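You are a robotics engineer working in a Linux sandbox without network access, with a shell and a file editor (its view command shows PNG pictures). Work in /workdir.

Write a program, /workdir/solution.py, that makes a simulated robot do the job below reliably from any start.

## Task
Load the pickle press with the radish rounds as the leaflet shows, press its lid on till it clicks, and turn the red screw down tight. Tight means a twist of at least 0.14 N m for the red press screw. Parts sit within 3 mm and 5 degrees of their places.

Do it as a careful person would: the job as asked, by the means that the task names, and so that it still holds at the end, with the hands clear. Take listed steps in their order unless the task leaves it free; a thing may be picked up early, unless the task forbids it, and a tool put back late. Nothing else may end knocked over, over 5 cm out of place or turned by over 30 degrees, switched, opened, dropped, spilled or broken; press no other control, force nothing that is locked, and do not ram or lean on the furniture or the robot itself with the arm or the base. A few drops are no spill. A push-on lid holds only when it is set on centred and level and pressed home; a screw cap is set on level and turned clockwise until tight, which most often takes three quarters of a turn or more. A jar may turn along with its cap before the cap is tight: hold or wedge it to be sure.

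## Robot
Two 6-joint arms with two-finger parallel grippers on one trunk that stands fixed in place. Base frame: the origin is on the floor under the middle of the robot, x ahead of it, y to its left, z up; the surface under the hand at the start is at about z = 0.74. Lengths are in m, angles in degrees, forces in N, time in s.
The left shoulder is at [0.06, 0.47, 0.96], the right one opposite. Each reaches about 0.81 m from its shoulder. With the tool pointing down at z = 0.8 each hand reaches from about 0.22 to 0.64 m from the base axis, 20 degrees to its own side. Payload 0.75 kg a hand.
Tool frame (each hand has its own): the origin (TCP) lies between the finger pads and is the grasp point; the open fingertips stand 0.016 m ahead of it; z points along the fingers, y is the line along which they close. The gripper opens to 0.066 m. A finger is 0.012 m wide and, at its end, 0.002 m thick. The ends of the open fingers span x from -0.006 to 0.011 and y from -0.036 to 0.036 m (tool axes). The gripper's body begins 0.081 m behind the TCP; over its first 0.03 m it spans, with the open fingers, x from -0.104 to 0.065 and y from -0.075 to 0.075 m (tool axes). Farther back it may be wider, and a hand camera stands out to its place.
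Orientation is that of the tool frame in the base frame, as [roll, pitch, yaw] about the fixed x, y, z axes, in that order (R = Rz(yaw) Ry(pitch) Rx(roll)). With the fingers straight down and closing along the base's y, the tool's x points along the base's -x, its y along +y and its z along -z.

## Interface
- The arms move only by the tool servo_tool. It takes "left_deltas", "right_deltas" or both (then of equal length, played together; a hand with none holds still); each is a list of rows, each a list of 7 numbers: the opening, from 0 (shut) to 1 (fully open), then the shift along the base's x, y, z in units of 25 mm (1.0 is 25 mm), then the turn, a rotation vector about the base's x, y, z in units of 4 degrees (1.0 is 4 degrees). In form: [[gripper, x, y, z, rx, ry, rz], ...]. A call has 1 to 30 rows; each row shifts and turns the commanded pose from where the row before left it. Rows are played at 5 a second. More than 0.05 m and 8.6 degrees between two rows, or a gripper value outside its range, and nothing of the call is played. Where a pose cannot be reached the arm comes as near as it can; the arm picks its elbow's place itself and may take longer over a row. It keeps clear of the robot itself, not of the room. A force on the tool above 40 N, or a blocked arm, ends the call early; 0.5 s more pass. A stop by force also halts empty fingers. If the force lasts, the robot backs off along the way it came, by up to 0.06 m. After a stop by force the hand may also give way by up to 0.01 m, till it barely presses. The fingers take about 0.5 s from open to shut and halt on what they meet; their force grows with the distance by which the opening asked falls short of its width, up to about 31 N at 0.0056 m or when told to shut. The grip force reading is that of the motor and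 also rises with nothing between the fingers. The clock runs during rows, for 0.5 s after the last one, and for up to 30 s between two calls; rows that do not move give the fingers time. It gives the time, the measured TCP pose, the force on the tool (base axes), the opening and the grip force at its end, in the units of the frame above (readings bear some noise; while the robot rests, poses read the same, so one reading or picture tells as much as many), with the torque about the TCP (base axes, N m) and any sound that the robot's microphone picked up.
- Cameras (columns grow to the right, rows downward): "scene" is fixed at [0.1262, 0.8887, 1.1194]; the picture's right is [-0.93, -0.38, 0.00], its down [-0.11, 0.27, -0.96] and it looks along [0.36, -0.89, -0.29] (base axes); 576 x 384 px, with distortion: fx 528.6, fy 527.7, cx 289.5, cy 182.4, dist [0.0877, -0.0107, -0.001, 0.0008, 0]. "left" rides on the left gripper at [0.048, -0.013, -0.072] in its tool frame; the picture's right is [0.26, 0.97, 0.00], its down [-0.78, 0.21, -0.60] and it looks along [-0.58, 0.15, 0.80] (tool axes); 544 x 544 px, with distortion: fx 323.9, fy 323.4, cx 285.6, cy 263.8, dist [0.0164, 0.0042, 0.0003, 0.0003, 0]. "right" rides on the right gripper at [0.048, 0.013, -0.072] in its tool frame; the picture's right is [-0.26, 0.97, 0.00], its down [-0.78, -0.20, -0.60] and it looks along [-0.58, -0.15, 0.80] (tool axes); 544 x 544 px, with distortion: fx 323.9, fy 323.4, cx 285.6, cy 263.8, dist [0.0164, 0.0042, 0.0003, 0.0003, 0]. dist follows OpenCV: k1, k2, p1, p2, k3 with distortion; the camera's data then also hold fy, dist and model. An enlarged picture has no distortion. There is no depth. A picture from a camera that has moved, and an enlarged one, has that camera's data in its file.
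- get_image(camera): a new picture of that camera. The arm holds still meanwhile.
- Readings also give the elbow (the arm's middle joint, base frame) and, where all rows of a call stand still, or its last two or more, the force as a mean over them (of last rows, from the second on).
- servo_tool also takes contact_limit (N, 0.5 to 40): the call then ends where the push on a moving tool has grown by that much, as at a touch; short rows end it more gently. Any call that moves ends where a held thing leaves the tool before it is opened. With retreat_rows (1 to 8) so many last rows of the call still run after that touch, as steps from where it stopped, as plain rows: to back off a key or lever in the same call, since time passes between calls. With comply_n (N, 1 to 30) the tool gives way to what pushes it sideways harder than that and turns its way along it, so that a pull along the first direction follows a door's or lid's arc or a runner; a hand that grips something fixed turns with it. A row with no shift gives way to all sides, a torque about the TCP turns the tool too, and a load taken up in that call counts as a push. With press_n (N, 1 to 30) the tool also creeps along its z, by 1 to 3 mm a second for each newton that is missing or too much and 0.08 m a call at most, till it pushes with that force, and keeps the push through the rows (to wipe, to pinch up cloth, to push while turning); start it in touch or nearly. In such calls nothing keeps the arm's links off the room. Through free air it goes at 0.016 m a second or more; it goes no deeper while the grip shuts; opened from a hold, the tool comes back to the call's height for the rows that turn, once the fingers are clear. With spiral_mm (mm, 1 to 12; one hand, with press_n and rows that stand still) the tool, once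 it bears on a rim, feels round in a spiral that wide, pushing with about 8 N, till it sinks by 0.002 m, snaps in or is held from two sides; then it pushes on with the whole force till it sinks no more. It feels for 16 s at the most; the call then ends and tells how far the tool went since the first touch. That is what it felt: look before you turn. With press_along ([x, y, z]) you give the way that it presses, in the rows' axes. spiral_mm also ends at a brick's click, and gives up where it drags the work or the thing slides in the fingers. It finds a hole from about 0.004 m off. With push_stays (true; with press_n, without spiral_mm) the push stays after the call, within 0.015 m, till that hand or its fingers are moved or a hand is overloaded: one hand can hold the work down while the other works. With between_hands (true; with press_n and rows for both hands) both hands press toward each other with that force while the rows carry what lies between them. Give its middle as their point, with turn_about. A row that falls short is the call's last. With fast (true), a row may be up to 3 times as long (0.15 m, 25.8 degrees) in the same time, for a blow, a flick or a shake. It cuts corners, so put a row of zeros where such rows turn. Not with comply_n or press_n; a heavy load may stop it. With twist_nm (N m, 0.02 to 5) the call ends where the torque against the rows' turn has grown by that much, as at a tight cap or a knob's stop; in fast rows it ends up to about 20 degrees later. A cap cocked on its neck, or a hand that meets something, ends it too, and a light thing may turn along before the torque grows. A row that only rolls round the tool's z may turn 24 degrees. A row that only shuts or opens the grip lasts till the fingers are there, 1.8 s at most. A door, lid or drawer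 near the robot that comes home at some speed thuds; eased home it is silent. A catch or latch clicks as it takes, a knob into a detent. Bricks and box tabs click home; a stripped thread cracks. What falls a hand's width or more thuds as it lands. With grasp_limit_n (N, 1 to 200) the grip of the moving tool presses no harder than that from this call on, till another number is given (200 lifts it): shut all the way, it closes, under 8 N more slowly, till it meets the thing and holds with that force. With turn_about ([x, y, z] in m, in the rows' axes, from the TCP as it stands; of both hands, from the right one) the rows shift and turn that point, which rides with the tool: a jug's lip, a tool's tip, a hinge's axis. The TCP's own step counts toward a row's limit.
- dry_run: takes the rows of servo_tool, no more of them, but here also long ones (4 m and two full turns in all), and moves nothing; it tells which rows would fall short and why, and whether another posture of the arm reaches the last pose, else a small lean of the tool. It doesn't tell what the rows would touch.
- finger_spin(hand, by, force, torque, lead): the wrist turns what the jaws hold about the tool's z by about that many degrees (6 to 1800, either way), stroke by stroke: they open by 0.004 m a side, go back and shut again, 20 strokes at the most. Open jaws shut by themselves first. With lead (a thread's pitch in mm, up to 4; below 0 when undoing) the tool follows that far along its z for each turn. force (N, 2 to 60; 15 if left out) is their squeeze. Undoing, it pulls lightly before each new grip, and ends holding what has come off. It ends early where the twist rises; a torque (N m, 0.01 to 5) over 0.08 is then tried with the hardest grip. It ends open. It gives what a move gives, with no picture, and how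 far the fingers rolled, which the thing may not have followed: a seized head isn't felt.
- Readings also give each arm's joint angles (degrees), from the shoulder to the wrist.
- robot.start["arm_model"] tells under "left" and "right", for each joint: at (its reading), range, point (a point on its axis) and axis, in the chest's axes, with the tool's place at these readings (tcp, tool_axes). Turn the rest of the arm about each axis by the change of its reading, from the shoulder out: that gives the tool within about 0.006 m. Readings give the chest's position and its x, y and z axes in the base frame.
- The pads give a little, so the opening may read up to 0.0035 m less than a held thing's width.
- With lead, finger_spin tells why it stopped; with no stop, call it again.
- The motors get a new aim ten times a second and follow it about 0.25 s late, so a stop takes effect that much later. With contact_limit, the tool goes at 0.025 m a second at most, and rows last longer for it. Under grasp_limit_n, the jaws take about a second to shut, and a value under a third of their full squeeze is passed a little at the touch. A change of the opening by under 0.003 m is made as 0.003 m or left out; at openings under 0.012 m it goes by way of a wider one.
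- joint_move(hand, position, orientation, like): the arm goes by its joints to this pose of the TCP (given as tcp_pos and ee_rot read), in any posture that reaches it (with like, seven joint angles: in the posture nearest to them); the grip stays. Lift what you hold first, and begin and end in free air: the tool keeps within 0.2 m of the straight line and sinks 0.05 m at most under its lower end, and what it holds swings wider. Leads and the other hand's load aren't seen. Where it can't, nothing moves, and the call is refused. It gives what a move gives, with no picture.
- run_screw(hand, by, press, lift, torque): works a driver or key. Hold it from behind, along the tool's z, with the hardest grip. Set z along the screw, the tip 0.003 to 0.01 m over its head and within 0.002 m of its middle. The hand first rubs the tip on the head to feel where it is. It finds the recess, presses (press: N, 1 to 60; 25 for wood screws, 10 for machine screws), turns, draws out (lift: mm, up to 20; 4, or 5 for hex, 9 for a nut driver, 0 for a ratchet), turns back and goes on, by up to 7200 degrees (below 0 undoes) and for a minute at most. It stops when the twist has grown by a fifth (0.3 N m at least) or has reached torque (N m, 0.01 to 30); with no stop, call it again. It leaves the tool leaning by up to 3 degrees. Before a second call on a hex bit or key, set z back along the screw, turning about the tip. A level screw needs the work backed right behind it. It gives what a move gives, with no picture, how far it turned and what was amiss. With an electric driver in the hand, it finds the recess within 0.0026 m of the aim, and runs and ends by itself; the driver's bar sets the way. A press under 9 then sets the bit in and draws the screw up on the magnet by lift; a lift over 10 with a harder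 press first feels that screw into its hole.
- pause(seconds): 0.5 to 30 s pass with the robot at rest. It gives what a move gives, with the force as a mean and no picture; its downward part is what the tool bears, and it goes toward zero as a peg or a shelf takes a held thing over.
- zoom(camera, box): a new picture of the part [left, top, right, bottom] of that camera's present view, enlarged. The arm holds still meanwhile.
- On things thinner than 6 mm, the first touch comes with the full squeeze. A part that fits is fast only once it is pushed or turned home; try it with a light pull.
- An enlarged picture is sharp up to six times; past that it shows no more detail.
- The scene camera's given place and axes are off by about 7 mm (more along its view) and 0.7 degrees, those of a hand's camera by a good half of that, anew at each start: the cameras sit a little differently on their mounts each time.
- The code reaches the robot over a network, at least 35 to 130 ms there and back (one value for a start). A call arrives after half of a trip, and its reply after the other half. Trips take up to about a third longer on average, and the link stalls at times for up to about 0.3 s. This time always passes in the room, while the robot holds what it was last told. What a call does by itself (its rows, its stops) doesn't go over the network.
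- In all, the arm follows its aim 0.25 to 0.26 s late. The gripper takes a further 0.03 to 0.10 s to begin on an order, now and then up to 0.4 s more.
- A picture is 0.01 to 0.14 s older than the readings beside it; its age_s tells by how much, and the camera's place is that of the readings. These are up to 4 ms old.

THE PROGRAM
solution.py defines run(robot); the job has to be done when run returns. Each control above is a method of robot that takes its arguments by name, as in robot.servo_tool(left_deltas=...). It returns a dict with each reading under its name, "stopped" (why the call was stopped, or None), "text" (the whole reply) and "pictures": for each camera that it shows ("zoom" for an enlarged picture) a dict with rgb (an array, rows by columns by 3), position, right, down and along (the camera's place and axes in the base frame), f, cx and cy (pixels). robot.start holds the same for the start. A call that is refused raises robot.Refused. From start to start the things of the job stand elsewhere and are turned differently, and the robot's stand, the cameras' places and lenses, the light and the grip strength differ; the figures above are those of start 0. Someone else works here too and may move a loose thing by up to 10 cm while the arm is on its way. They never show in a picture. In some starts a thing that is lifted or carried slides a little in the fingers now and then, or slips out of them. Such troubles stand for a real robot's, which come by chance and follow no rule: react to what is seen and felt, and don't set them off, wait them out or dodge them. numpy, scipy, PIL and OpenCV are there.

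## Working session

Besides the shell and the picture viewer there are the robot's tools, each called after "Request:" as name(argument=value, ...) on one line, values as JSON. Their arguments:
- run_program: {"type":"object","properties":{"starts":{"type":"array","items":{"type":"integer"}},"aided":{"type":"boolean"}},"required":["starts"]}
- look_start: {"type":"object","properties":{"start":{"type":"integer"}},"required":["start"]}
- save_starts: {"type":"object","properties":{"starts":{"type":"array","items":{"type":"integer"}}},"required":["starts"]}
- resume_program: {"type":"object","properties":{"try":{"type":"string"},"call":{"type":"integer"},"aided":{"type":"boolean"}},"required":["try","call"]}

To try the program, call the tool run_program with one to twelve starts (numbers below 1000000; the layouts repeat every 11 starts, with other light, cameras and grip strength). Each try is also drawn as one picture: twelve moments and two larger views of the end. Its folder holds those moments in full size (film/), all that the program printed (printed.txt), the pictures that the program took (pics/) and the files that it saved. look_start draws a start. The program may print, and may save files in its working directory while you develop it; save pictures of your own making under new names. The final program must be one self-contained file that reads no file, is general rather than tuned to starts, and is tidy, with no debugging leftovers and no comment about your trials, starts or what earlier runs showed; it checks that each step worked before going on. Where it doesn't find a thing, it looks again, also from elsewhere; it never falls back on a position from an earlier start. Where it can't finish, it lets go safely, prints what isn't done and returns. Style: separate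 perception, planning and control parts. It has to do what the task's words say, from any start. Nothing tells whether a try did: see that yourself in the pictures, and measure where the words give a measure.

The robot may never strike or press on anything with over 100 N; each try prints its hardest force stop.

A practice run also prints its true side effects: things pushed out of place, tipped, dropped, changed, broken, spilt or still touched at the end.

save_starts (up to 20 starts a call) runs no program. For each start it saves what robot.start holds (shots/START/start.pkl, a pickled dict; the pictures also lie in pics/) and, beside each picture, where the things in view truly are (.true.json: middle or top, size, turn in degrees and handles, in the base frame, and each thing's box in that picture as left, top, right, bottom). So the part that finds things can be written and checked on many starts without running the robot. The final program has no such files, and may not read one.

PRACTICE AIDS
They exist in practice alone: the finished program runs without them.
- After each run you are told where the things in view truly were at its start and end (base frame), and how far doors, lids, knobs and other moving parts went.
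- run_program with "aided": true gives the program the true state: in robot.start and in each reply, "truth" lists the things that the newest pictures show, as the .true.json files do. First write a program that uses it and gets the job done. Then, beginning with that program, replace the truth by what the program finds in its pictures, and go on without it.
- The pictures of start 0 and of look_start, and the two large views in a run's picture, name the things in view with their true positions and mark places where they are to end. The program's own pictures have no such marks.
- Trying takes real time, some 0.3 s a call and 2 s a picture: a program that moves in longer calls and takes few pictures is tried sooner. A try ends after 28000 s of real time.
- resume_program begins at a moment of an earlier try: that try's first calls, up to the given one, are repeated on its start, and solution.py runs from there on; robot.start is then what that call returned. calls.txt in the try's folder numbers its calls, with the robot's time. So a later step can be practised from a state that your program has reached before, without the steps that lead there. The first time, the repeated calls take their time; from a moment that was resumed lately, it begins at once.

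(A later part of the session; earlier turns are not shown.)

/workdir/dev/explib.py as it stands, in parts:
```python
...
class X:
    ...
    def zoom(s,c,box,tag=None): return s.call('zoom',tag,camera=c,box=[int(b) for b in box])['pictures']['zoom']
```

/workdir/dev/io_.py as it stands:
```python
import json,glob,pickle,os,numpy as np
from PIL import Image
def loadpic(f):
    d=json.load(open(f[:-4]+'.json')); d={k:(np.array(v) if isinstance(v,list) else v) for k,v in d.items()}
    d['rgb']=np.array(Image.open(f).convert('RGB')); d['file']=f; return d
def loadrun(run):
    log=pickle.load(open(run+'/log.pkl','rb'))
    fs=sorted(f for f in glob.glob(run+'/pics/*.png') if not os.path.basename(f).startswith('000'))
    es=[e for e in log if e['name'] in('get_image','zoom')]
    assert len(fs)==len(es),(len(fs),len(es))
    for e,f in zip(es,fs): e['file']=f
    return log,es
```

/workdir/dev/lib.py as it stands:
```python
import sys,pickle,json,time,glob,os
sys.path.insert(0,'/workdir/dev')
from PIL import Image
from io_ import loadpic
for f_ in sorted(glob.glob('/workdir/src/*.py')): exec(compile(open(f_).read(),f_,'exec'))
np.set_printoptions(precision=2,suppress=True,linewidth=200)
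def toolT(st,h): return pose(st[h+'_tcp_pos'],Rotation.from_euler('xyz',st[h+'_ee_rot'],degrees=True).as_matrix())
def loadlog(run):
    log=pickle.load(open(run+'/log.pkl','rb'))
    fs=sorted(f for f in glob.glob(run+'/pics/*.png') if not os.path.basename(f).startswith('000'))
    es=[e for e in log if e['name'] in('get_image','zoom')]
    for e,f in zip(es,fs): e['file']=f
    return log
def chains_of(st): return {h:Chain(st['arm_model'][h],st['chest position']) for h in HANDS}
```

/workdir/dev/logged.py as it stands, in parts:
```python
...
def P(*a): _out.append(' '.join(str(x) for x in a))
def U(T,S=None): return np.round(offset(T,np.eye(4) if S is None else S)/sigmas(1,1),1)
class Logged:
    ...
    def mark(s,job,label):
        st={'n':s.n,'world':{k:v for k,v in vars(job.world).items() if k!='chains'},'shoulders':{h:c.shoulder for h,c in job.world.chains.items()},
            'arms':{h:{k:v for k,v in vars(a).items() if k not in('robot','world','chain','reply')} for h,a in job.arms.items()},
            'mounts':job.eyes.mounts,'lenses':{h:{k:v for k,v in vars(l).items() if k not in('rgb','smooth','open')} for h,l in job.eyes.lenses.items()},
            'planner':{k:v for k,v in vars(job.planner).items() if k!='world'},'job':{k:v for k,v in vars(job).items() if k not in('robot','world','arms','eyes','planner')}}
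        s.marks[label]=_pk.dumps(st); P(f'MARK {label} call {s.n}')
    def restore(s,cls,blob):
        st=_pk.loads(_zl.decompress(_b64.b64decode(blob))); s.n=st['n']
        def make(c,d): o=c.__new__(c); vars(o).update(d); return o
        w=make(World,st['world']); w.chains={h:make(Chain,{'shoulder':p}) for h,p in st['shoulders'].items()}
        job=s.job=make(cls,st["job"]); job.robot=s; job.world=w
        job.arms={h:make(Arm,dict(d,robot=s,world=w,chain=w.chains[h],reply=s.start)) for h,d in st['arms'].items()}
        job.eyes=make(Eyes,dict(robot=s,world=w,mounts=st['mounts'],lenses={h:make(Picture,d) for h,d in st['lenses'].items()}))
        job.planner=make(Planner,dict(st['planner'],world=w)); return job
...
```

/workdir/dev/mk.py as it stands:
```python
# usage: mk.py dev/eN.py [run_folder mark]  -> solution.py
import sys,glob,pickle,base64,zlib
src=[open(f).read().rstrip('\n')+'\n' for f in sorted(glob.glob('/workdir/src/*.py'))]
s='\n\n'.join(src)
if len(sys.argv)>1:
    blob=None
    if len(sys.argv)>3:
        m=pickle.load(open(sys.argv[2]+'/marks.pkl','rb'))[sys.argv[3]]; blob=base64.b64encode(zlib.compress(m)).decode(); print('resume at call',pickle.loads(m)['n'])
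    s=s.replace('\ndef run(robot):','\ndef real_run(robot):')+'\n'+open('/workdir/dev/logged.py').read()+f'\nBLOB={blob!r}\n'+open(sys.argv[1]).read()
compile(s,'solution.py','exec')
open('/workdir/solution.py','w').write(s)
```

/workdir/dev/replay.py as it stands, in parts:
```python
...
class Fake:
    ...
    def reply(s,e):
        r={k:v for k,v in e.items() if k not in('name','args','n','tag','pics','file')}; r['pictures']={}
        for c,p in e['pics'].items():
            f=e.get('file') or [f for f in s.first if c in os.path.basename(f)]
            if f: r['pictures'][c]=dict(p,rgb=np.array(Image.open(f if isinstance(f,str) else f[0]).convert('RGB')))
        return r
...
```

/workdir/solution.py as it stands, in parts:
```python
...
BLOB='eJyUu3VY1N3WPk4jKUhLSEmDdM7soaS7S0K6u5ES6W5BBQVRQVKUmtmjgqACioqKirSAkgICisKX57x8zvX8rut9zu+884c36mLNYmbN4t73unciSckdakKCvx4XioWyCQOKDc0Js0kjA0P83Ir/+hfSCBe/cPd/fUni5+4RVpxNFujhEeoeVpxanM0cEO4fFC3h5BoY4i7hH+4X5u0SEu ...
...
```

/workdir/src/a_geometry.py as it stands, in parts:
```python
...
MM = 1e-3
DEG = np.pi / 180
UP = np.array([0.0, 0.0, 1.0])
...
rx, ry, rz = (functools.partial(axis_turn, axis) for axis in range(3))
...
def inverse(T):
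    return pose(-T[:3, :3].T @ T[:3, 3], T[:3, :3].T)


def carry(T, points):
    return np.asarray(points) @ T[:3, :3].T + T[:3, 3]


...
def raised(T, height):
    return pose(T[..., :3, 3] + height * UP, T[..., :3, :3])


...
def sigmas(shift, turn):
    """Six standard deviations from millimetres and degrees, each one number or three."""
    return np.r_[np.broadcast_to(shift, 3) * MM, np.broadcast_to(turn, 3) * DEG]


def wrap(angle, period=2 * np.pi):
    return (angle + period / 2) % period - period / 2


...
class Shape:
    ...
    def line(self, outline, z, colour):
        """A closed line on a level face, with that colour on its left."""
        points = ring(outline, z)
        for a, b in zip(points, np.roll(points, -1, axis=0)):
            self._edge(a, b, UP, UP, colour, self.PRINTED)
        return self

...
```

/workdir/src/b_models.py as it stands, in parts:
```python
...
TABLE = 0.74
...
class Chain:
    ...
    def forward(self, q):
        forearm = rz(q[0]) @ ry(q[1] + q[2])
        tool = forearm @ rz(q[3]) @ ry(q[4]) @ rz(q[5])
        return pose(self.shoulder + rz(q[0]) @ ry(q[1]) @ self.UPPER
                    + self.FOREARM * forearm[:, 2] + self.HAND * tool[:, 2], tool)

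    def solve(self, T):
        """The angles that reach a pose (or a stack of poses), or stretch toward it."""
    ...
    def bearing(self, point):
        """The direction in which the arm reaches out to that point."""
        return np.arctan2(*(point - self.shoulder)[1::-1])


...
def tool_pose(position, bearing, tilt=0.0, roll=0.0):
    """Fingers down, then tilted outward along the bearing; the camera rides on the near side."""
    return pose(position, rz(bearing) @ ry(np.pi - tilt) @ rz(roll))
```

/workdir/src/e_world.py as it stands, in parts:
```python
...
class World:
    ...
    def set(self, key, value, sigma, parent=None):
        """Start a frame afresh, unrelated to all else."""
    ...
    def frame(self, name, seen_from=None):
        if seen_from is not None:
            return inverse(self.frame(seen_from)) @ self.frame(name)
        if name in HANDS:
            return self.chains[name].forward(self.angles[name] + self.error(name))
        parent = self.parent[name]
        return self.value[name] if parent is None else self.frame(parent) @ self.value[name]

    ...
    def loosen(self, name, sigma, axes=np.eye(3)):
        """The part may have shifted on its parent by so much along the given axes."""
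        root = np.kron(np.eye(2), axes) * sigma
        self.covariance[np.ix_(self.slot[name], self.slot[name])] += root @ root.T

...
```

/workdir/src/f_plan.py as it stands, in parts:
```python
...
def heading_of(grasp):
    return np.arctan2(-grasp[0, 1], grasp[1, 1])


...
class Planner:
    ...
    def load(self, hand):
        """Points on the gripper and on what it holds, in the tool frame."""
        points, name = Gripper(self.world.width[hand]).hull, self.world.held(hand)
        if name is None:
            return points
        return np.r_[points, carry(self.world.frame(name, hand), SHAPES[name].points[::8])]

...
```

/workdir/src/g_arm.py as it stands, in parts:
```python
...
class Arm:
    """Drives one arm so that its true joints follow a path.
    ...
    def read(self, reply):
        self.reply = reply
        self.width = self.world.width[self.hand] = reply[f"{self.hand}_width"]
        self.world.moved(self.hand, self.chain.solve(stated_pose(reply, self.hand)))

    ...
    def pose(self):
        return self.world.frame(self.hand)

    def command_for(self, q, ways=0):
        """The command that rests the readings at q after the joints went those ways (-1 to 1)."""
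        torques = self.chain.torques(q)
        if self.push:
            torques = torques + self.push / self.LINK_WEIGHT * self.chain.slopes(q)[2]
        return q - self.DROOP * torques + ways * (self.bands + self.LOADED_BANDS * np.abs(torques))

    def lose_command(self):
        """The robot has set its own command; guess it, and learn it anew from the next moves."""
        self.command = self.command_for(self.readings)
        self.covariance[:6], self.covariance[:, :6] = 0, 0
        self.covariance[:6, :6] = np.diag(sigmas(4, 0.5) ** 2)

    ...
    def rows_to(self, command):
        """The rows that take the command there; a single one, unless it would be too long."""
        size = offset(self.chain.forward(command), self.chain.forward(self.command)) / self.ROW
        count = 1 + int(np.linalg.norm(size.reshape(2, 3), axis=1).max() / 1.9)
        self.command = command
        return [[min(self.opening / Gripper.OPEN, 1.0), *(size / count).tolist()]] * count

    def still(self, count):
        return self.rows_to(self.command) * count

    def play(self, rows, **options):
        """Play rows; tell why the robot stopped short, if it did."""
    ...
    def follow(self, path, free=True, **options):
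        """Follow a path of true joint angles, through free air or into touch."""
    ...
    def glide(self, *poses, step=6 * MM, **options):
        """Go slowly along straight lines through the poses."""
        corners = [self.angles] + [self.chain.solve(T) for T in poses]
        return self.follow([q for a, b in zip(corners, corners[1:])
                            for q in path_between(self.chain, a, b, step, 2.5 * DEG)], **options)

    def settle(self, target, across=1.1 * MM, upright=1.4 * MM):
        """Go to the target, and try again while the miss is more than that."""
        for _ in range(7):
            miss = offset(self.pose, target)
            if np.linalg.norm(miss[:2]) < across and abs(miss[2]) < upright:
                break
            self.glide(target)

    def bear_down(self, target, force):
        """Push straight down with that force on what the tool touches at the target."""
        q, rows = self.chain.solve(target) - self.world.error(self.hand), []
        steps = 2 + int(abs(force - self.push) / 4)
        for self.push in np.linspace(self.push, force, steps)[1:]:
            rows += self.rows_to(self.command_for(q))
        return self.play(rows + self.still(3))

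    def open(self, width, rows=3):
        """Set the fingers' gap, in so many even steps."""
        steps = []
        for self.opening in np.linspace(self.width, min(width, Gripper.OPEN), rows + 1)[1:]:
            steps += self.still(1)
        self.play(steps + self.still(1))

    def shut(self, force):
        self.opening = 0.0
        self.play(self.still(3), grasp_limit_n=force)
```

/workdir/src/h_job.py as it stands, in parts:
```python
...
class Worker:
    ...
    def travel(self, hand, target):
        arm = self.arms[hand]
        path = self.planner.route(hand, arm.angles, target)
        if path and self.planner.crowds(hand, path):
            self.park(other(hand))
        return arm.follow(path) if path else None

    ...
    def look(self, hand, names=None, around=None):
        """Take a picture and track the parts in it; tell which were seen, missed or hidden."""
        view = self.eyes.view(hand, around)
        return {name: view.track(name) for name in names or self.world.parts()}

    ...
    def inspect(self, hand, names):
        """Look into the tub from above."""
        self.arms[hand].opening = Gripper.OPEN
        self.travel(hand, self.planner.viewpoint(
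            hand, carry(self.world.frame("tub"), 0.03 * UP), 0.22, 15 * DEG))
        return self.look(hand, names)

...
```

```bash
cd /workdir
python3 - <<'E'
import pickle,numpy as np
np.set_printoptions(precision=1,suppress=True,linewidth=220)
log=pickle.load(open('runs/024_start0/log.pkl','rb'))
for e in log:
    if 391<=e['n']<=413:
        a=e['args']; rows=np.array(a.get('left_deltas',[[0]*7]))
        print(e['n'],e['name'][:5],len(rows),(rows[:,1:].sum(0)*[25,25,25,4,4,4]),np.array(e.get('left_tcp_pos',[0]))*1000,e.get('left_joint angles'),e.get('left_force'),e.get('left_width'),{k:v for k,v in e.items() if 'joints' in k})
E
```

```text
391 servo 7 [ -0.5  -0.5  -0.   -0.4  -0.1 -20.1] [442.4  76.4 853.8] [45.5, 45.9, 0.0, 58.1, 0.9, 75.8, -104.6] [-6.1, 7.2, 11.9] 0.0465 {"left joints allow a turn about the tool's z of": [70.0, -280.0]}
392 servo 7 [ 8.  -5.7 26.5 -2.1 -2.2  0.3] [442.7  76.1 854.1] [45.5, 46.3, 0.0, 57.2, 0.9, 76.6, -104.6] [-8.6, 9.6, 0.6] 0.0465 {"left joints allow a turn about the tool's z of": [70.0, -280.0]}
393 servo 4 [0. 0. 0. 0. 0. 0.] [442.9  75.5 856. ] [45.5, 46.3, 0.0, 56.9, 0.9, 76.9, -104.6] [-8.1, 8.7, -2.1] 0.0657 {"left joints allow a turn about the tool's z of": [70.0, -280.0]}
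394 servo 8 [ 0.7 -1.1 22.6  0.2  0.2 -0.1] [445.   73.5 878.4] [45.5, 45.9, 0.0, 53.4, 0.8, 80.8, -104.7] [-1.3, 0.9, -1.1] 0.0657 {"left joints allow a turn about the tool's z of": [70.0, -280.0]}
395 get_i 1 [0 0 0 0 0 0] [0] None None None {}
396 servo 30 [ 0.6 -1.4  7.5 -1.1  1.5 50.1] [445.2  72.3 882.5] [45.6, 46.1, 0.0, 52.1, 1.0, 82.1, -55.0] [-2.9, 3.7, -2.8] 0.0657 {"left joints allow a turn about the tool's z of": [120.0, -230.0]}
397 servo 30 [-0.6  0.9 -1.7 -1.4  2.8 68.8] [447.   71.4 881.2] [45.6, 46.0, 0.0, 52.4, 0.8, 81.1, 14.2] [12.6, -12.9, 0.2] 0.0657 {"left joints allow a turn about the tool's z of": [190.0, -160.0]}
398 servo 30 [-0.9  1.1 -2.1 -1.5  3.  69.3] [446.4  70.9 878.5] [45.6, 45.9, 0.0, 53.2, 1.1, 80.3, 83.4] [7.0, -7.8, -0.5] 0.0657 {"left joints allow a turn about the tool's z of": [260.0, -90.0]}
399 servo 30 [-1.2  0.3 -1.5 -1.2  2.5 50.5] [445.3  71.7 874.8] [45.6, 45.9, 0.0, 54.1, 1.0, 79.5, 134.2] [5.9, -6.7, -3.1] 0.0657 {"left joints allow a turn about the tool's z of": [310.0, -40.0]}
400 servo 4 [ 0.3 -0.2 -6.3  0.4  0.4  1.3] [445.1  71.5 877.3] [45.6, 45.8, 0.0, 53.6, 1.1, 80.1, 135.6] [-10.5, 11.2, -1.4] 0.0657 {"left joints allow a turn about the tool's z of": [310.0, -40.0]}
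401 get_i 1 [0 0 0 0 0 0] [0] None None None {}
402 servo 9 [  0.7  -0.8 -20.4   0.1   0.    0. ] [447.8  68.8 857.8] [45.6, 47.3, 0.0, 54.7, 1.1, 77.1, 135.6] [4.6, -6.0, 0.4] 0.0657 {"left joints allow a turn about the tool's z of": [310.0, -40.0]}
403 servo 6 [-0.6  0.5  0.3 -0.  -0.1 -0.1] [445.9  71.6 853.7] [45.6, 47.2, 0.0, 55.6, 0.9, 76.7, 135.6] [4.4, -4.3, -0.4] 0.0657 {"left joints allow a turn about the tool's z of": [310.0, -40.0]}
404 servo 5 [-0.7  0.4 -0.4 -0.   0.   0. ] [445.4  71.5 855.4] [45.6, 47.2, 0.0, 55.4, 1.1, 77.1, 135.6] [-5.5, 6.3, -0.4] 0.0657 {"left joints allow a turn about the tool's z of": [310.0, -40.0]}
405 servo 5 [ 0.7 -0.1  0.2  0.1 -0.1 -0. ] [445.3  71.8 854.5] [45.6, 47.1, 0.0, 55.6, 1.0, 77.0, 135.6] [-0.6, 1.5, -0.6] 0.0657 {"left joints allow a turn about the tool's z of": [310.0, -40.0]}
406 servo 5 [-0.  -0.6  0.1 -0.1  0.1  0. ] [444.4  72.4 854.8] [45.6, 47.0, 0.0, 55.9, 1.1, 77.0, 135.6] [-6.6, 6.6, -1.6] 0.0657 {"left joints allow a turn about the tool's z of": [310.0, -40.0]}
407 servo 5 [-0.4  1.  -0.1  0.1 -0.1 -0. ] [444.4  71.9 855.4] [45.6, 47.0, 0.0, 55.8, 1.1, 77.0, 135.6] [-8.6, 9.9, -1.4] 0.0657 {"left joints allow a turn about the tool's z of": [310.0, -40.0]}
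408 servo 5 [ 0.1 -0.6  0.1 -0.   0.1 -0. ] [445.7  71.4 855.7] [45.6, 47.0, 0.0, 55.7, 1.0, 76.8, 135.6] [3.3, -2.5, -1.5] 0.0657 {"left joints allow a turn about the tool's z of": [310.0, -40.0]}
409 servo 3 [0. 0. 0. 0. 0. 0.] [445.2  70.9 855.7] [45.6, 47.0, 0.0, 55.7, 1.1, 76.8, 135.6] [-0.9, 0.3, 0.3] 0.0459 {"left joints allow a turn about the tool's z of": [310.0, -40.0]}
410 servo 7 [ -6.1   6.9 -27.2   2.3   2.2   0. ] [445.4  71.  855.4] [45.6, 46.9, 0.0, 55.9, 1.1, 76.5, 135.6] [2.1, -1.5, 16.4] 0.0459 {"left joints allow a turn about the tool's z of": [310.0, -40.0]}
411 servo 7 [  0.3  -0.6   0.3  -0.4  -0.1 -20. ] [443.9  71.1 855.2] [45.7, 46.9, 0.0, 55.9, 1.2, 76.8, 115.7] [3.6, -3.9, 17.6] 0.0459 {"left joints allow a turn about the tool's z of": [290.0, -60.0]}
412 servo 7 [ -0.3  -1.    0.3  -0.5  -0.  -20. ] [442.8  71.5 855. ] [45.7, 47.1, 0.0, 55.6, 1.2, 77.4, 95.9] [-11.5, 11.5, 17.6] 0.0459 {"left joints allow a turn about the tool's z of": [270.0, -80.0]}
413 servo 7 [  1.    0.4   0.2  -0.4  -0.1 -19.9] [442.9  72.1 854.9] [45.7, 47.1, 0.0, 55.6, 1.0, 77.5, 75.9] [-7.5, 6.7, 16.6] 0.0459 {"left joints allow a turn about the tool's z of": [250.0, -100.0]}
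```

```bash
cd /workdir && export OMP_NUM_THREADS=1; python3 - <<'E'
exec(open('dev/lib.py').read())
st=loadlog('runs/018_start0')[0]; ch=chains_of(st)['left']
for run in('018','019','021','022','023','024'):
  for k,m in pickle.load(open(f'runs/{run}_start0/marks.pkl','rb')).items():
    if run<'023' and 'done' not in k and k not in('pressed','screw in'): continue
    m=pickle.loads(m); d=m['arms']['left']; a=Arm.__new__(Arm); a.push=0; vars(a).update(d); a.chain=ch; q=m['world']['angles']['left']
    print(k,'bands',a.bands/DEG,'wander',a.wander/MM,'cmd-rest',(a.command-a.command_for(q))/DEG,'sd',np.sqrt(np.diag(a.covariance))[:3]/MM)
E
```

```text
rack done bands [0.18 0.15 0.46 0.04 0.04 0.21] wander [-0.76 -0.57  0.62] cmd-rest [ 0.06 -0.24  0.5  -0.06 -0.23 -0.04] sd [0.33 0.32 0.36]
radish 3 done bands [0.21 0.11 0.45 0.01 0.04 0.2 ] wander [-0.68 -0.6   0.68] cmd-rest [ 0.04  0.05  0.2  -0.12  0.19  0.4 ] sd [0.27 0.26 0.28]
radish 2 done bands [0.19 0.1  0.42 0.04 0.06 0.18] wander [ 0.64 -1.24  0.6 ] cmd-rest [ 0.07  0.07  0.2  -0.07 -0.22  0.06] sd [0.23 0.23 0.25]
radish 4 done bands [0.17 0.11 0.41 0.06 0.06 0.15] wander [-0.68  0.49 -0.28] cmd-rest [ 0.06 -0.06  0.28 -0.18 -0.01 -0.09] sd [0.21 0.21 0.23]
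radish 1 done bands [0.18 0.12 0.41 0.05 0.08 0.17] wander [ 0.22 -0.28 -0.01] cmd-rest [ 0.1  -0.05  0.14 -0.31 -0.08  0.19] sd [0.2  0.19 0.21]
plate done bands [0.18 0.14 0.39 0.05 0.08 0.17] wander [0.92 1.04 0.08] cmd-rest [-0.1  -0.26  0.53  0.02 -0.29 -0.33] sd [0.18 0.18 0.19]
lid done bands [0.19 0.15 0.38 0.04 0.07 0.18] wander [-0.53  0.5   1.62] cmd-rest [ 0.05 -0.1   0.58 -0.06 -0.66 -0.33] sd [0.17 0.16 0.18]
pressed bands [0.19 0.15 0.37 0.03 0.07 0.18] wander [-0.64 -0.22  0.13] cmd-rest [ 0.02 -0.25  0.6   0.11 -0.14 -0.28] sd [0.16 0.16 0.17]
screw in bands [0.18 0.14 0.37 0.03 0.06 0.2 ] wander [-1.11  0.93  0.89] cmd-rest [ 0.09  0.13 -0.04 -0.13  0.   -0.12] sd [0.15 0.15 0.16]
gripped bands [0.18 0.14 0.37 0.03 0.07 0.21] wander [-0.65  0.07  0.1 ] cmd-rest [ 0.07 -0.01 -0.01 -0.18  0.15 -0.08] sd [0.15 0.14 0.16]
stroke 1 bands [0.18 0.13 0.37 0.03 0.07 0.21] wander [-0.4   0.21  0.65] cmd-rest [ 0.07 -0.21  0.91 -0.04 -0.24  0.04] sd [0.15 0.14 0.16]
gripped 2 bands [0.18 0.13 0.37 0.03 0.07 0.21] wander [ 0.74 -0.77  0.5 ] cmd-rest [-0.02 -0.09  0.08 -0.07  0.2   0.14] sd [0.15 0.14 0.16]
stroke 2 bands [0.18 0.13 0.37 0.03 0.07 0.21] wander [ 1.35 -1.37  1.04] cmd-rest [ 0.06 -0.44  0.9   0.01 -0.53  0.08] sd [0.15 0.14 0.15]
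gripped 3 bands [0.18 0.12 0.38 0.03 0.08 0.22] wander [ 2.74 -2.45  1.4 ] cmd-rest [-0.04  0.08  0.16 -0.01 -0.09 -0.01] sd [0.15 0.14 0.15]
stroke 3 bands [0.18 0.13 0.38 0.03 0.07 0.22] wander [ 2.43 -2.34  1.02] cmd-rest [ 0.05 -0.53  1.37  0.04 -0.93 -0.01] sd [0.15 0.14 0.15]
gripped 4 bands [0.18 0.13 0.39 0.03 0.09 0.22] wander [ 2.89 -2.81  1.78] cmd-rest [ 0.03 -0.98  2.41 -0.03 -1.17 -0.01] sd [0.15 0.14 0.15]
stroke 4 bands [0.18 0.13 0.38 0.03 0.08 0.22] wander [ 1.63 -1.62  0.88] cmd-rest [ 0.03 -1.67  4.99  0.08 -2.58 -0.04] sd [0.15 0.14 0.15]
gripped 5 bands [0.18 0.13 0.39 0.03 0.09 0.22] wander [ 2.09 -2.23  0.75] cmd-rest [ 0.02 -1.35  3.13 -0.16 -1.25 -0.18] sd [0.14 0.14 0.15]
stroke 5 bands [0.18 0.13 0.39 0.03 0.09 0.22] wander [ 1.46 -1.49  0.74] cmd-rest [ 0.03 -1.86  5.92  0.18 -2.71 -0.19] sd [0.14 0.14 0.15]
gripped 6 bands [0.17 0.13 0.39 0.03 0.1  0.23] wander [ 2.75 -2.64  2.1 ] cmd-rest [ 0.   -1.26  2.91 -0.09 -1.43 -0.22] sd [0.14 0.14 0.15]
stroke 6 bands [0.17 0.13 0.39 0.03 0.1  0.23] wander [ 1.43 -1.49  0.77] cmd-rest [ 0.08 -2.63  7.08  0.07 -3.44 -0.03] sd [0.14 0.14 0.15]
gripped 7 bands [0.17 0.13 0.4  0.03 0.1  0.23] wander [ 1.2  -0.95  0.64] cmd-rest [-0.17 -1.93  4.09  0.12 -2.15 -0.42] sd [0.14 0.14 0.14]
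stroke 7 bands [0.17 0.13 0.39 0.03 0.1  0.23] wander [ 1.39 -1.43  0.71] cmd-rest [ 0.09 -2.28  6.63 -0.09 -2.87 -0.07] sd [0.14 0.14 0.14]
gripped 8 bands [0.17 0.13 0.4  0.03 0.11 0.24] wander [ 2.56 -2.39  1.35] cmd-rest [-0.27 -1.86  3.4   0.06 -1.34 -0.52] sd [0.14 0.13 0.14]
stroke 8 bands [0.17 0.13 0.4  0.03 0.11 0.24] wander [ 1.47 -1.5   0.75] cmd-rest [ 0.03 -2.91  7.06 -0.03 -3.36 -0.47] sd [0.14 0.13 0.14]
```

```bash
cd /workdir
cat > dev/e19.py <<'E'
def experiment(R):
    job=R.restore(Worker,BLOB); w=job.world; name='screw'; hand='left'; arm=job.arms[hand]; arm.lose_command()
    w.set('tub',pose([.4635,.0715,TABLE],rz(-13*DEG)),sigmas((3,3,.1),(.05,.05,2)))
    w.set('screw',pose([0,0,.0966],rz(-11*DEG)),sigmas((.4,.4,2),(.5,.5,15)),'tub')
    job.inspect(hand,['lid','screw']); P('screw',U(w.frame('screw','tub')),'tub',U(w.frame('tub')))
    def grasp(roll):
        S=w.frame('screw'); c=carry(S,12*MM*UP); b=arm.chain.bearing(c)
        T=tool_pose(c,b,0,roll); d=wrap(heading_of(inverse(S)@T)-30*DEG,60*DEG)
        return tool_pose(c,b,0,roll+d)
    for stroke in range(9,13):
        job.travel(hand,raised(grasp(-120*DEG),.03)); job.look(hand); arm.glide(raised(grasp(-120*DEG),.004))
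        T=grasp(-120*DEG); arm.settle(T); arm.shut(200); P('shut',arm.width,arm.reply[hand+'_grip_force'],U(arm.pose,T))
        arm.bear_down(T,22); R.mark(job,f'gripped {stroke}'); line=[]
        for k in range(24):
            s=arm.follow([arm.chain.solve(T@pose(rotation=rz((10*k+2.5*i)*DEG))) for i in range(1,5)],free=False); r=arm.reply
            u=U(arm.pose,T@pose(rotation=rz(10*(k+1)*DEG))); line.append(f"{u[5]}/{r[hand+'_wrist_torque'][2]}")
            s=s or abs(r[hand+'_wrist_torque'][2])>.27
            if s: break
        P(*line,s,u)
        if s: R.mark(job,'rising'); break
        arm.bear_down(arm.pose,0); arm.open(.066); arm.glide(raised(arm.pose,.02))
        w.loosen('screw',sigmas((0,0,4),(0,0,10))); w.loosen('tub',sigmas((1,1,0),(0,0,3))); job.look(hand); P('screw',U(w.frame('screw','tub')),'tub',U(w.frame('tub')))
        R.mark(job,f'stroke {stroke}')
    R.zoom(camera='scene',box=[205,130,350,260])
E
cat dev/e12.py dev/e19.py > tmp/e.py; python3 dev/mk.py tmp/e.py runs/024_start0 'stroke 8'
```

```text
resume at call 550
```

Request:
resume_program(try="024_start0", call=550)

```text
start 0: the program ran to its end; ended at 1241 s after 52 calls; force stops 0; side effects: pickle screw is still touched; picture: runs/025_start0/film.png
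truly, at the start (base frame, m): pickle press tub middle [0.442, 0.082, 0.773], turned -90.0 degrees; drain rack middle [0.31, 0.095, 0.753], turned -88.0 degrees; pressure plate middle [0.314, 0.222, 0.751], turned -88.0 degrees; radish round middle [0.35, -0.068, 0.755], turned -105.0 degrees; radish round middle [0.576, 0.023, 0.751], turned 79.0 degrees; radish round middle [0.408, -0.05, 0.759], turned -90.0 degrees; radish round middle [0.58, -0.048, 0.751], turned 79.0 degrees; pickle press lid middle [0.455, 0.261, 0.757], turned -86.0 degrees; red press screw middle [0.598, 0.239, 0.761], turned 84.0 degrees; steel tea infuser middle [0.283, -0.13, 0.762], turned -90.0 degrees; tea ball middle [0.353, -0.13, 0.751], turned -90.0 degrees; radish dish middle [0.395, -0.025, 0.744], turned -90.0 degrees; blue guest cup middle [0.423, -0.13, 0.773], turned -90.0 degrees; wooden saucer middle [0.523, -0.13, 0.746], turned -90.0 degrees; screw holder middle [0.565, 0.17, 0.755], turned -90.0 degrees; pink napkin middle [0.367, -0.33, 0.746], its own corners [[0.253, -0.239, 0.744], [0.266, -0.483, 0.753], [0.369, -0.256, 0.745], [0.502, -0.224, 0.744]], 66% lying open
truly, at the end (base frame, m): pickle press tub middle [0.461, 0.066, 0.773], turned -104.0 degrees; drain rack middle [0.462, 0.065, 0.756], turned -104.0 degrees; pressure plate middle [0.463, 0.067, 0.783], turned -104.0 degrees; radish round middle [0.495, 0.085, 0.761], turned 139.0 degrees; radish round middle [0.441, 0.1, 0.761], turned -25.0 degrees; radish round middle [0.426, 0.048, 0.761], turned 59.0 degrees; pickle press lid middle [0.461, 0.066, 0.816], turned 166.0 degrees; red press screw middle [0.461, 0.066, 0.823], turned -3.0 degrees; radish dish middle [0.395, -0.028, 0.744],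 turned -91.0 degrees; screw holder middle [0.565, 0.17, 0.755], turned -90.0 degrees; blue guest cup middle [0.423, -0.13, 0.773], turned -90.0 degrees; wooden saucer middle [0.523, -0.13, 0.746], turned -90.0 degrees; tea ball middle [0.353, -0.13, 0.751], turned -90.0 degrees; steel tea infuser middle [0.283, -0.13, 0.762], turned -90.0 degrees; blue cup lid middle [0.62, -0.16, 0.755], turned -90.0 degrees; pink napkin middle [0.367, -0.33, 0.746], its own corners [[0.253, -0.239, 0.744], [0.266, -0.483, 0.753], [0.369, -0.256, 0.745], [0.502, -0.224, 0.744]], 66% lying open
```

```bash
cd /workdir && grep -v "sees.*True" runs/025_start0/out.txt | cut -c1-350
```

```text
screw [ -0.    0.   97.8   0.    0.  -40.3] tub [463.3  71.4 740.    0.    0.  -13.3]
shut 0.0465 31.1 [ 2.  -1.4 -0.2 -0.2 -0.   0.1]
MARK gripped 9 call 565
0.4/0.16 0.5/0.12 0.3/0.05 0.2/0.01 0.2/0.02 0.2/0.04 0.3/0.19 0.1/0.11 0.3/0.02 0.3/0.0 0.3/0.02 0.2/0.02 0.3/0.07 0.1/0.01 0.5/0.15 0.3/-0.02 0.1/0.11 0.5/0.11 0.3/0.02 0.5/0.12 0.5/0.02 0.5/0.01 0.5/0.06 0.6/0.03 False [ 3.4  2.2 -2.7  0.3 -0.3  0.6]
screw [  0.1   0.   96.3   0.1   0.  -39.8] tub [464.2  71.1 740.    0.    0.  -13.4]
MARK stroke 9 call 593
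shut 0.0465 30.8 [ 0.1 -0.2  0.4 -0.1  0.  -0.1]
MARK gripped 10 call 600
0.5/0.29 True [ 0.5 -0.1 -0.1 -0.2 -0.1  0.5]
MARK rising call 601
```

```bash
cd /workdir && cat > dev/e20.py <<'E'
def experiment(R):
    job=R.restore(Worker,BLOB); w=job.world; name='screw'; hand='left'; arm=job.arms[hand]
    T=arm.pose; C=arm.chain.forward(arm.command); q=arm.command.copy()
    for k in range(1,31):
        q=q+np.r_[np.zeros(5),(1.5 if k<=16 else 4)*DEG]
        s=arm.play(arm.rows_to(q)+arm.still(3)); r=arm.reply
        P(k,round((q-arm.chain.solve(C))[5]/DEG,1),U(arm.pose,T),r[hand+'_wrist_torque'][2],r[hand+'_force'][2],arm.width,s)
        if k in(8,16,23,30): R.zoom(camera='scene',box=[205,130,350,260])
    arm.open(.066); arm.lose_command(); arm.push=0; arm.lose_command(); arm.glide(raised(arm.pose,.05))
E
cat dev/e12.py dev/e20.py > tmp/e.py; python3 dev/mk.py tmp/e.py runs/025_start0 'rising'
```

```text
resume at call 601
```

Request:
resume_program(try="025_start0", call=601)

```text
start 0: the program ran to its end; ended at 1288 s after 36 calls; force stops 0; side effects: none; picture: runs/026_start0/film.png
truly, at the start (base frame, m): pickle press tub middle [0.442, 0.082, 0.773], turned -90.0 degrees; drain rack middle [0.31, 0.095, 0.753], turned -88.0 degrees; pressure plate middle [0.314, 0.222, 0.751], turned -88.0 degrees; radish round middle [0.35, -0.068, 0.755], turned -105.0 degrees; radish round middle [0.576, 0.023, 0.751], turned 79.0 degrees; radish round middle [0.408, -0.05, 0.759], turned -90.0 degrees; radish round middle [0.58, -0.048, 0.751], turned 79.0 degrees; pickle press lid middle [0.455, 0.261, 0.757], turned -86.0 degrees; red press screw middle [0.598, 0.239, 0.761], turned 84.0 degrees; steel tea infuser middle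 [0.283, -0.13, 0.762], turned -90.0 degrees; tea ball middle [0.353, -0.13, 0.751], turned -90.0 degrees; radish dish middle [0.395, -0.025, 0.744], turned -90.0 degrees; blue guest cup middle [0.423, -0.13, 0.773], turned -90.0 degrees; wooden saucer middle [0.523, -0.13, 0.746], turned -90.0 degrees; screw holder middle [0.565, 0.17, 0.755], turned -90.0 degrees; pink napkin middle [0.367, -0.33, 0.746], its own corners [[0.253, -0.239, 0.744], [0.266, -0.483, 0.753], [0.369, -0.256, 0.745], [0.502, -0.224, 0.744]], 66% lying open
truly, at the end (base frame, m): pickle press tub middle [0.468, 0.067, 0.773], turned -141.0 degrees; drain rack middle [0.468, 0.067, 0.756], turned -141.0 degrees; pressure plate middle [0.469, 0.068, 0.783], turned -141.0 degrees; radish round middle [0.506, 0.064, 0.761], turned 103.0 degrees; radish round middle [0.472, 0.107, 0.761], turned -62.0 degrees; radish round middle [0.429, 0.074, 0.761], turned 22.0 degrees; pickle press lid middle [0.468, 0.067, 0.816], turned 129.0 degrees; red press screw middle [0.468, 0.067, 0.823], turned -51.0 degrees; radish dish middle [0.396, -0.037, 0.744], turned -95.0 degrees; screw holder middle [0.565, 0.17, 0.755], turned -90.0 degrees; blue guest cup middle [0.423, -0.13, 0.773], turned -90.0 degrees; wooden saucer middle [0.523, -0.13, 0.746], turned -90.0 degrees; tea ball middle [0.353, -0.13, 0.751], turned -90.0 degrees; steel tea infuser middle [0.283, -0.13, 0.762], turned -90.0 degrees; pink napkin middle [0.367, -0.33, 0.746], its own corners [[0.253, -0.239, 0.744], [0.266, -0.483, 0.753], [0.369, -0.256, 0.745], [0.502, -0.224, 0.744]], 66% lying open; blue cup lid middle [0.62, -0.16, 0.755], turned -90.0 degrees
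```

```bash
cd /workdir && grep -v "sees.*True" runs/026_start0/out.txt | cut -c1-350
```

```text
1 1.5 [-0.1 -0.1  0.   0.   0.  -1.2] 0.31 23.1 0.0465 None
2 3.0 [-0.1 -0.1 -0.1  0.   0.  -2.4] 0.28 24.0 0.0465 None
3 4.5 [-0.  -0.1 -0.1 -0.1  0.1 -4. ] 0.35 23.4 0.0465 None
4 6.0 [-0.1 -0.  -0.1 -0.1  0.  -5.9] 0.35 21.9 0.0465 None
5 7.5 [-0.   0.  -0.1 -0.1  0.  -7.1] 0.35 22.7 0.0465 None
6 9.0 [-0.   0.  -0.1 -0.   0.1 -8.8] 0.36 21.4 0.0465 None
7 10.5 [ -0.    0.   -0.1  -0.    0.1 -10. ] 0.35 22.2 0.0465 None
8 12.0 [ -0.   -0.   -0.1  -0.    0.  -11.7] 0.43 22.4 0.0465 None
9 13.5 [  0.1   0.   -0.1  -0.1   0.1 -12.2] 0.66 23.5 0.0465 None
10 15.0 [  0.9   0.5  -0.   -0.2   0.1 -13.6] 0.73 22.3 0.0465 None
11 16.5 [  1.9   0.9  -0.4  -0.1   0.2 -15.4] 0.71 26.0 0.0465 None
12 18.0 [  2.4   1.2  -0.6  -0.2   0.2 -16.7] 0.74 24.2 0.0465 None
13 19.5 [  2.9   1.4  -0.8   0.1   0.3 -18.1] 0.78 22.0 0.0465 None
14 21.0 [  3.3   1.5  -0.9  -0.1   0.2 -19.6] 0.76 24.2 0.0465 None
15 22.5 [  3.2   1.4  -1.3  -0.1   0.  -21.7] 0.48 22.7 0.0462 None
16 24.0 [  3.1   1.5  -1.4   0.1   0.  -22.5] 0.69 20.0 0.0462 None
17 28.0 [  2.9   1.2  -2.3  -0.    0.2 -26.8] 0.58 20.2 0.0455 None
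18 32.0 [  1.8   0.8  -3.3   0.    0.4 -31.5] 0.33 20.0 0.0446 None
19 36.0 [  0.9   0.4  -3.8   0.1   0.7 -35.1] 0.47 19.6 0.0436 None
20 40.0 [  0.   -0.2  -4.8   0.3   0.7 -39.4] 0.49 18.9 0.0426 None
21 44.0 [ -0.7  -0.5  -5.5   0.1   0.5 -43.3] 0.44 19.4 0.0419 None
22 48.0 [ -1.    0.1  -6.7   0.1   0.7 -47.3] 0.53 19.1 0.0416 None
23 52.0 [ -0.2   0.9  -8.    0.2   0.9 -51. ] 0.67 18.2 0.0406 None
24 56.0 [  0.5   2.2  -8.1   0.3   1.2 -54.9] 0.66 16.5 0.0406 None
25 60.0 [  0.1   2.6  -8.1   0.3   1.1 -58.8] 0.7 17.4 0.0406 None
26 64.0 [  0.1   3.   -8.1   0.2   1.  -62.7] 0.72 16.3 0.0406 None
27 68.0 [  0.5   3.5  -8.2   0.2   1.2 -66.8] 0.74 19.6 0.0406 None
28 72.0 [  0.9   3.7  -8.1   0.3   1.2 -70.8] 0.73 15.5 0.0406 None
29 76.0 [  1.    3.9  -8.2   0.2   1.4 -74.7] 0.7 15.8 0.0406 None
30 80.0 [  1.5   4.   -8.3   0.3   1.3 -78.7] 0.66 19.0 0.0406 None
```

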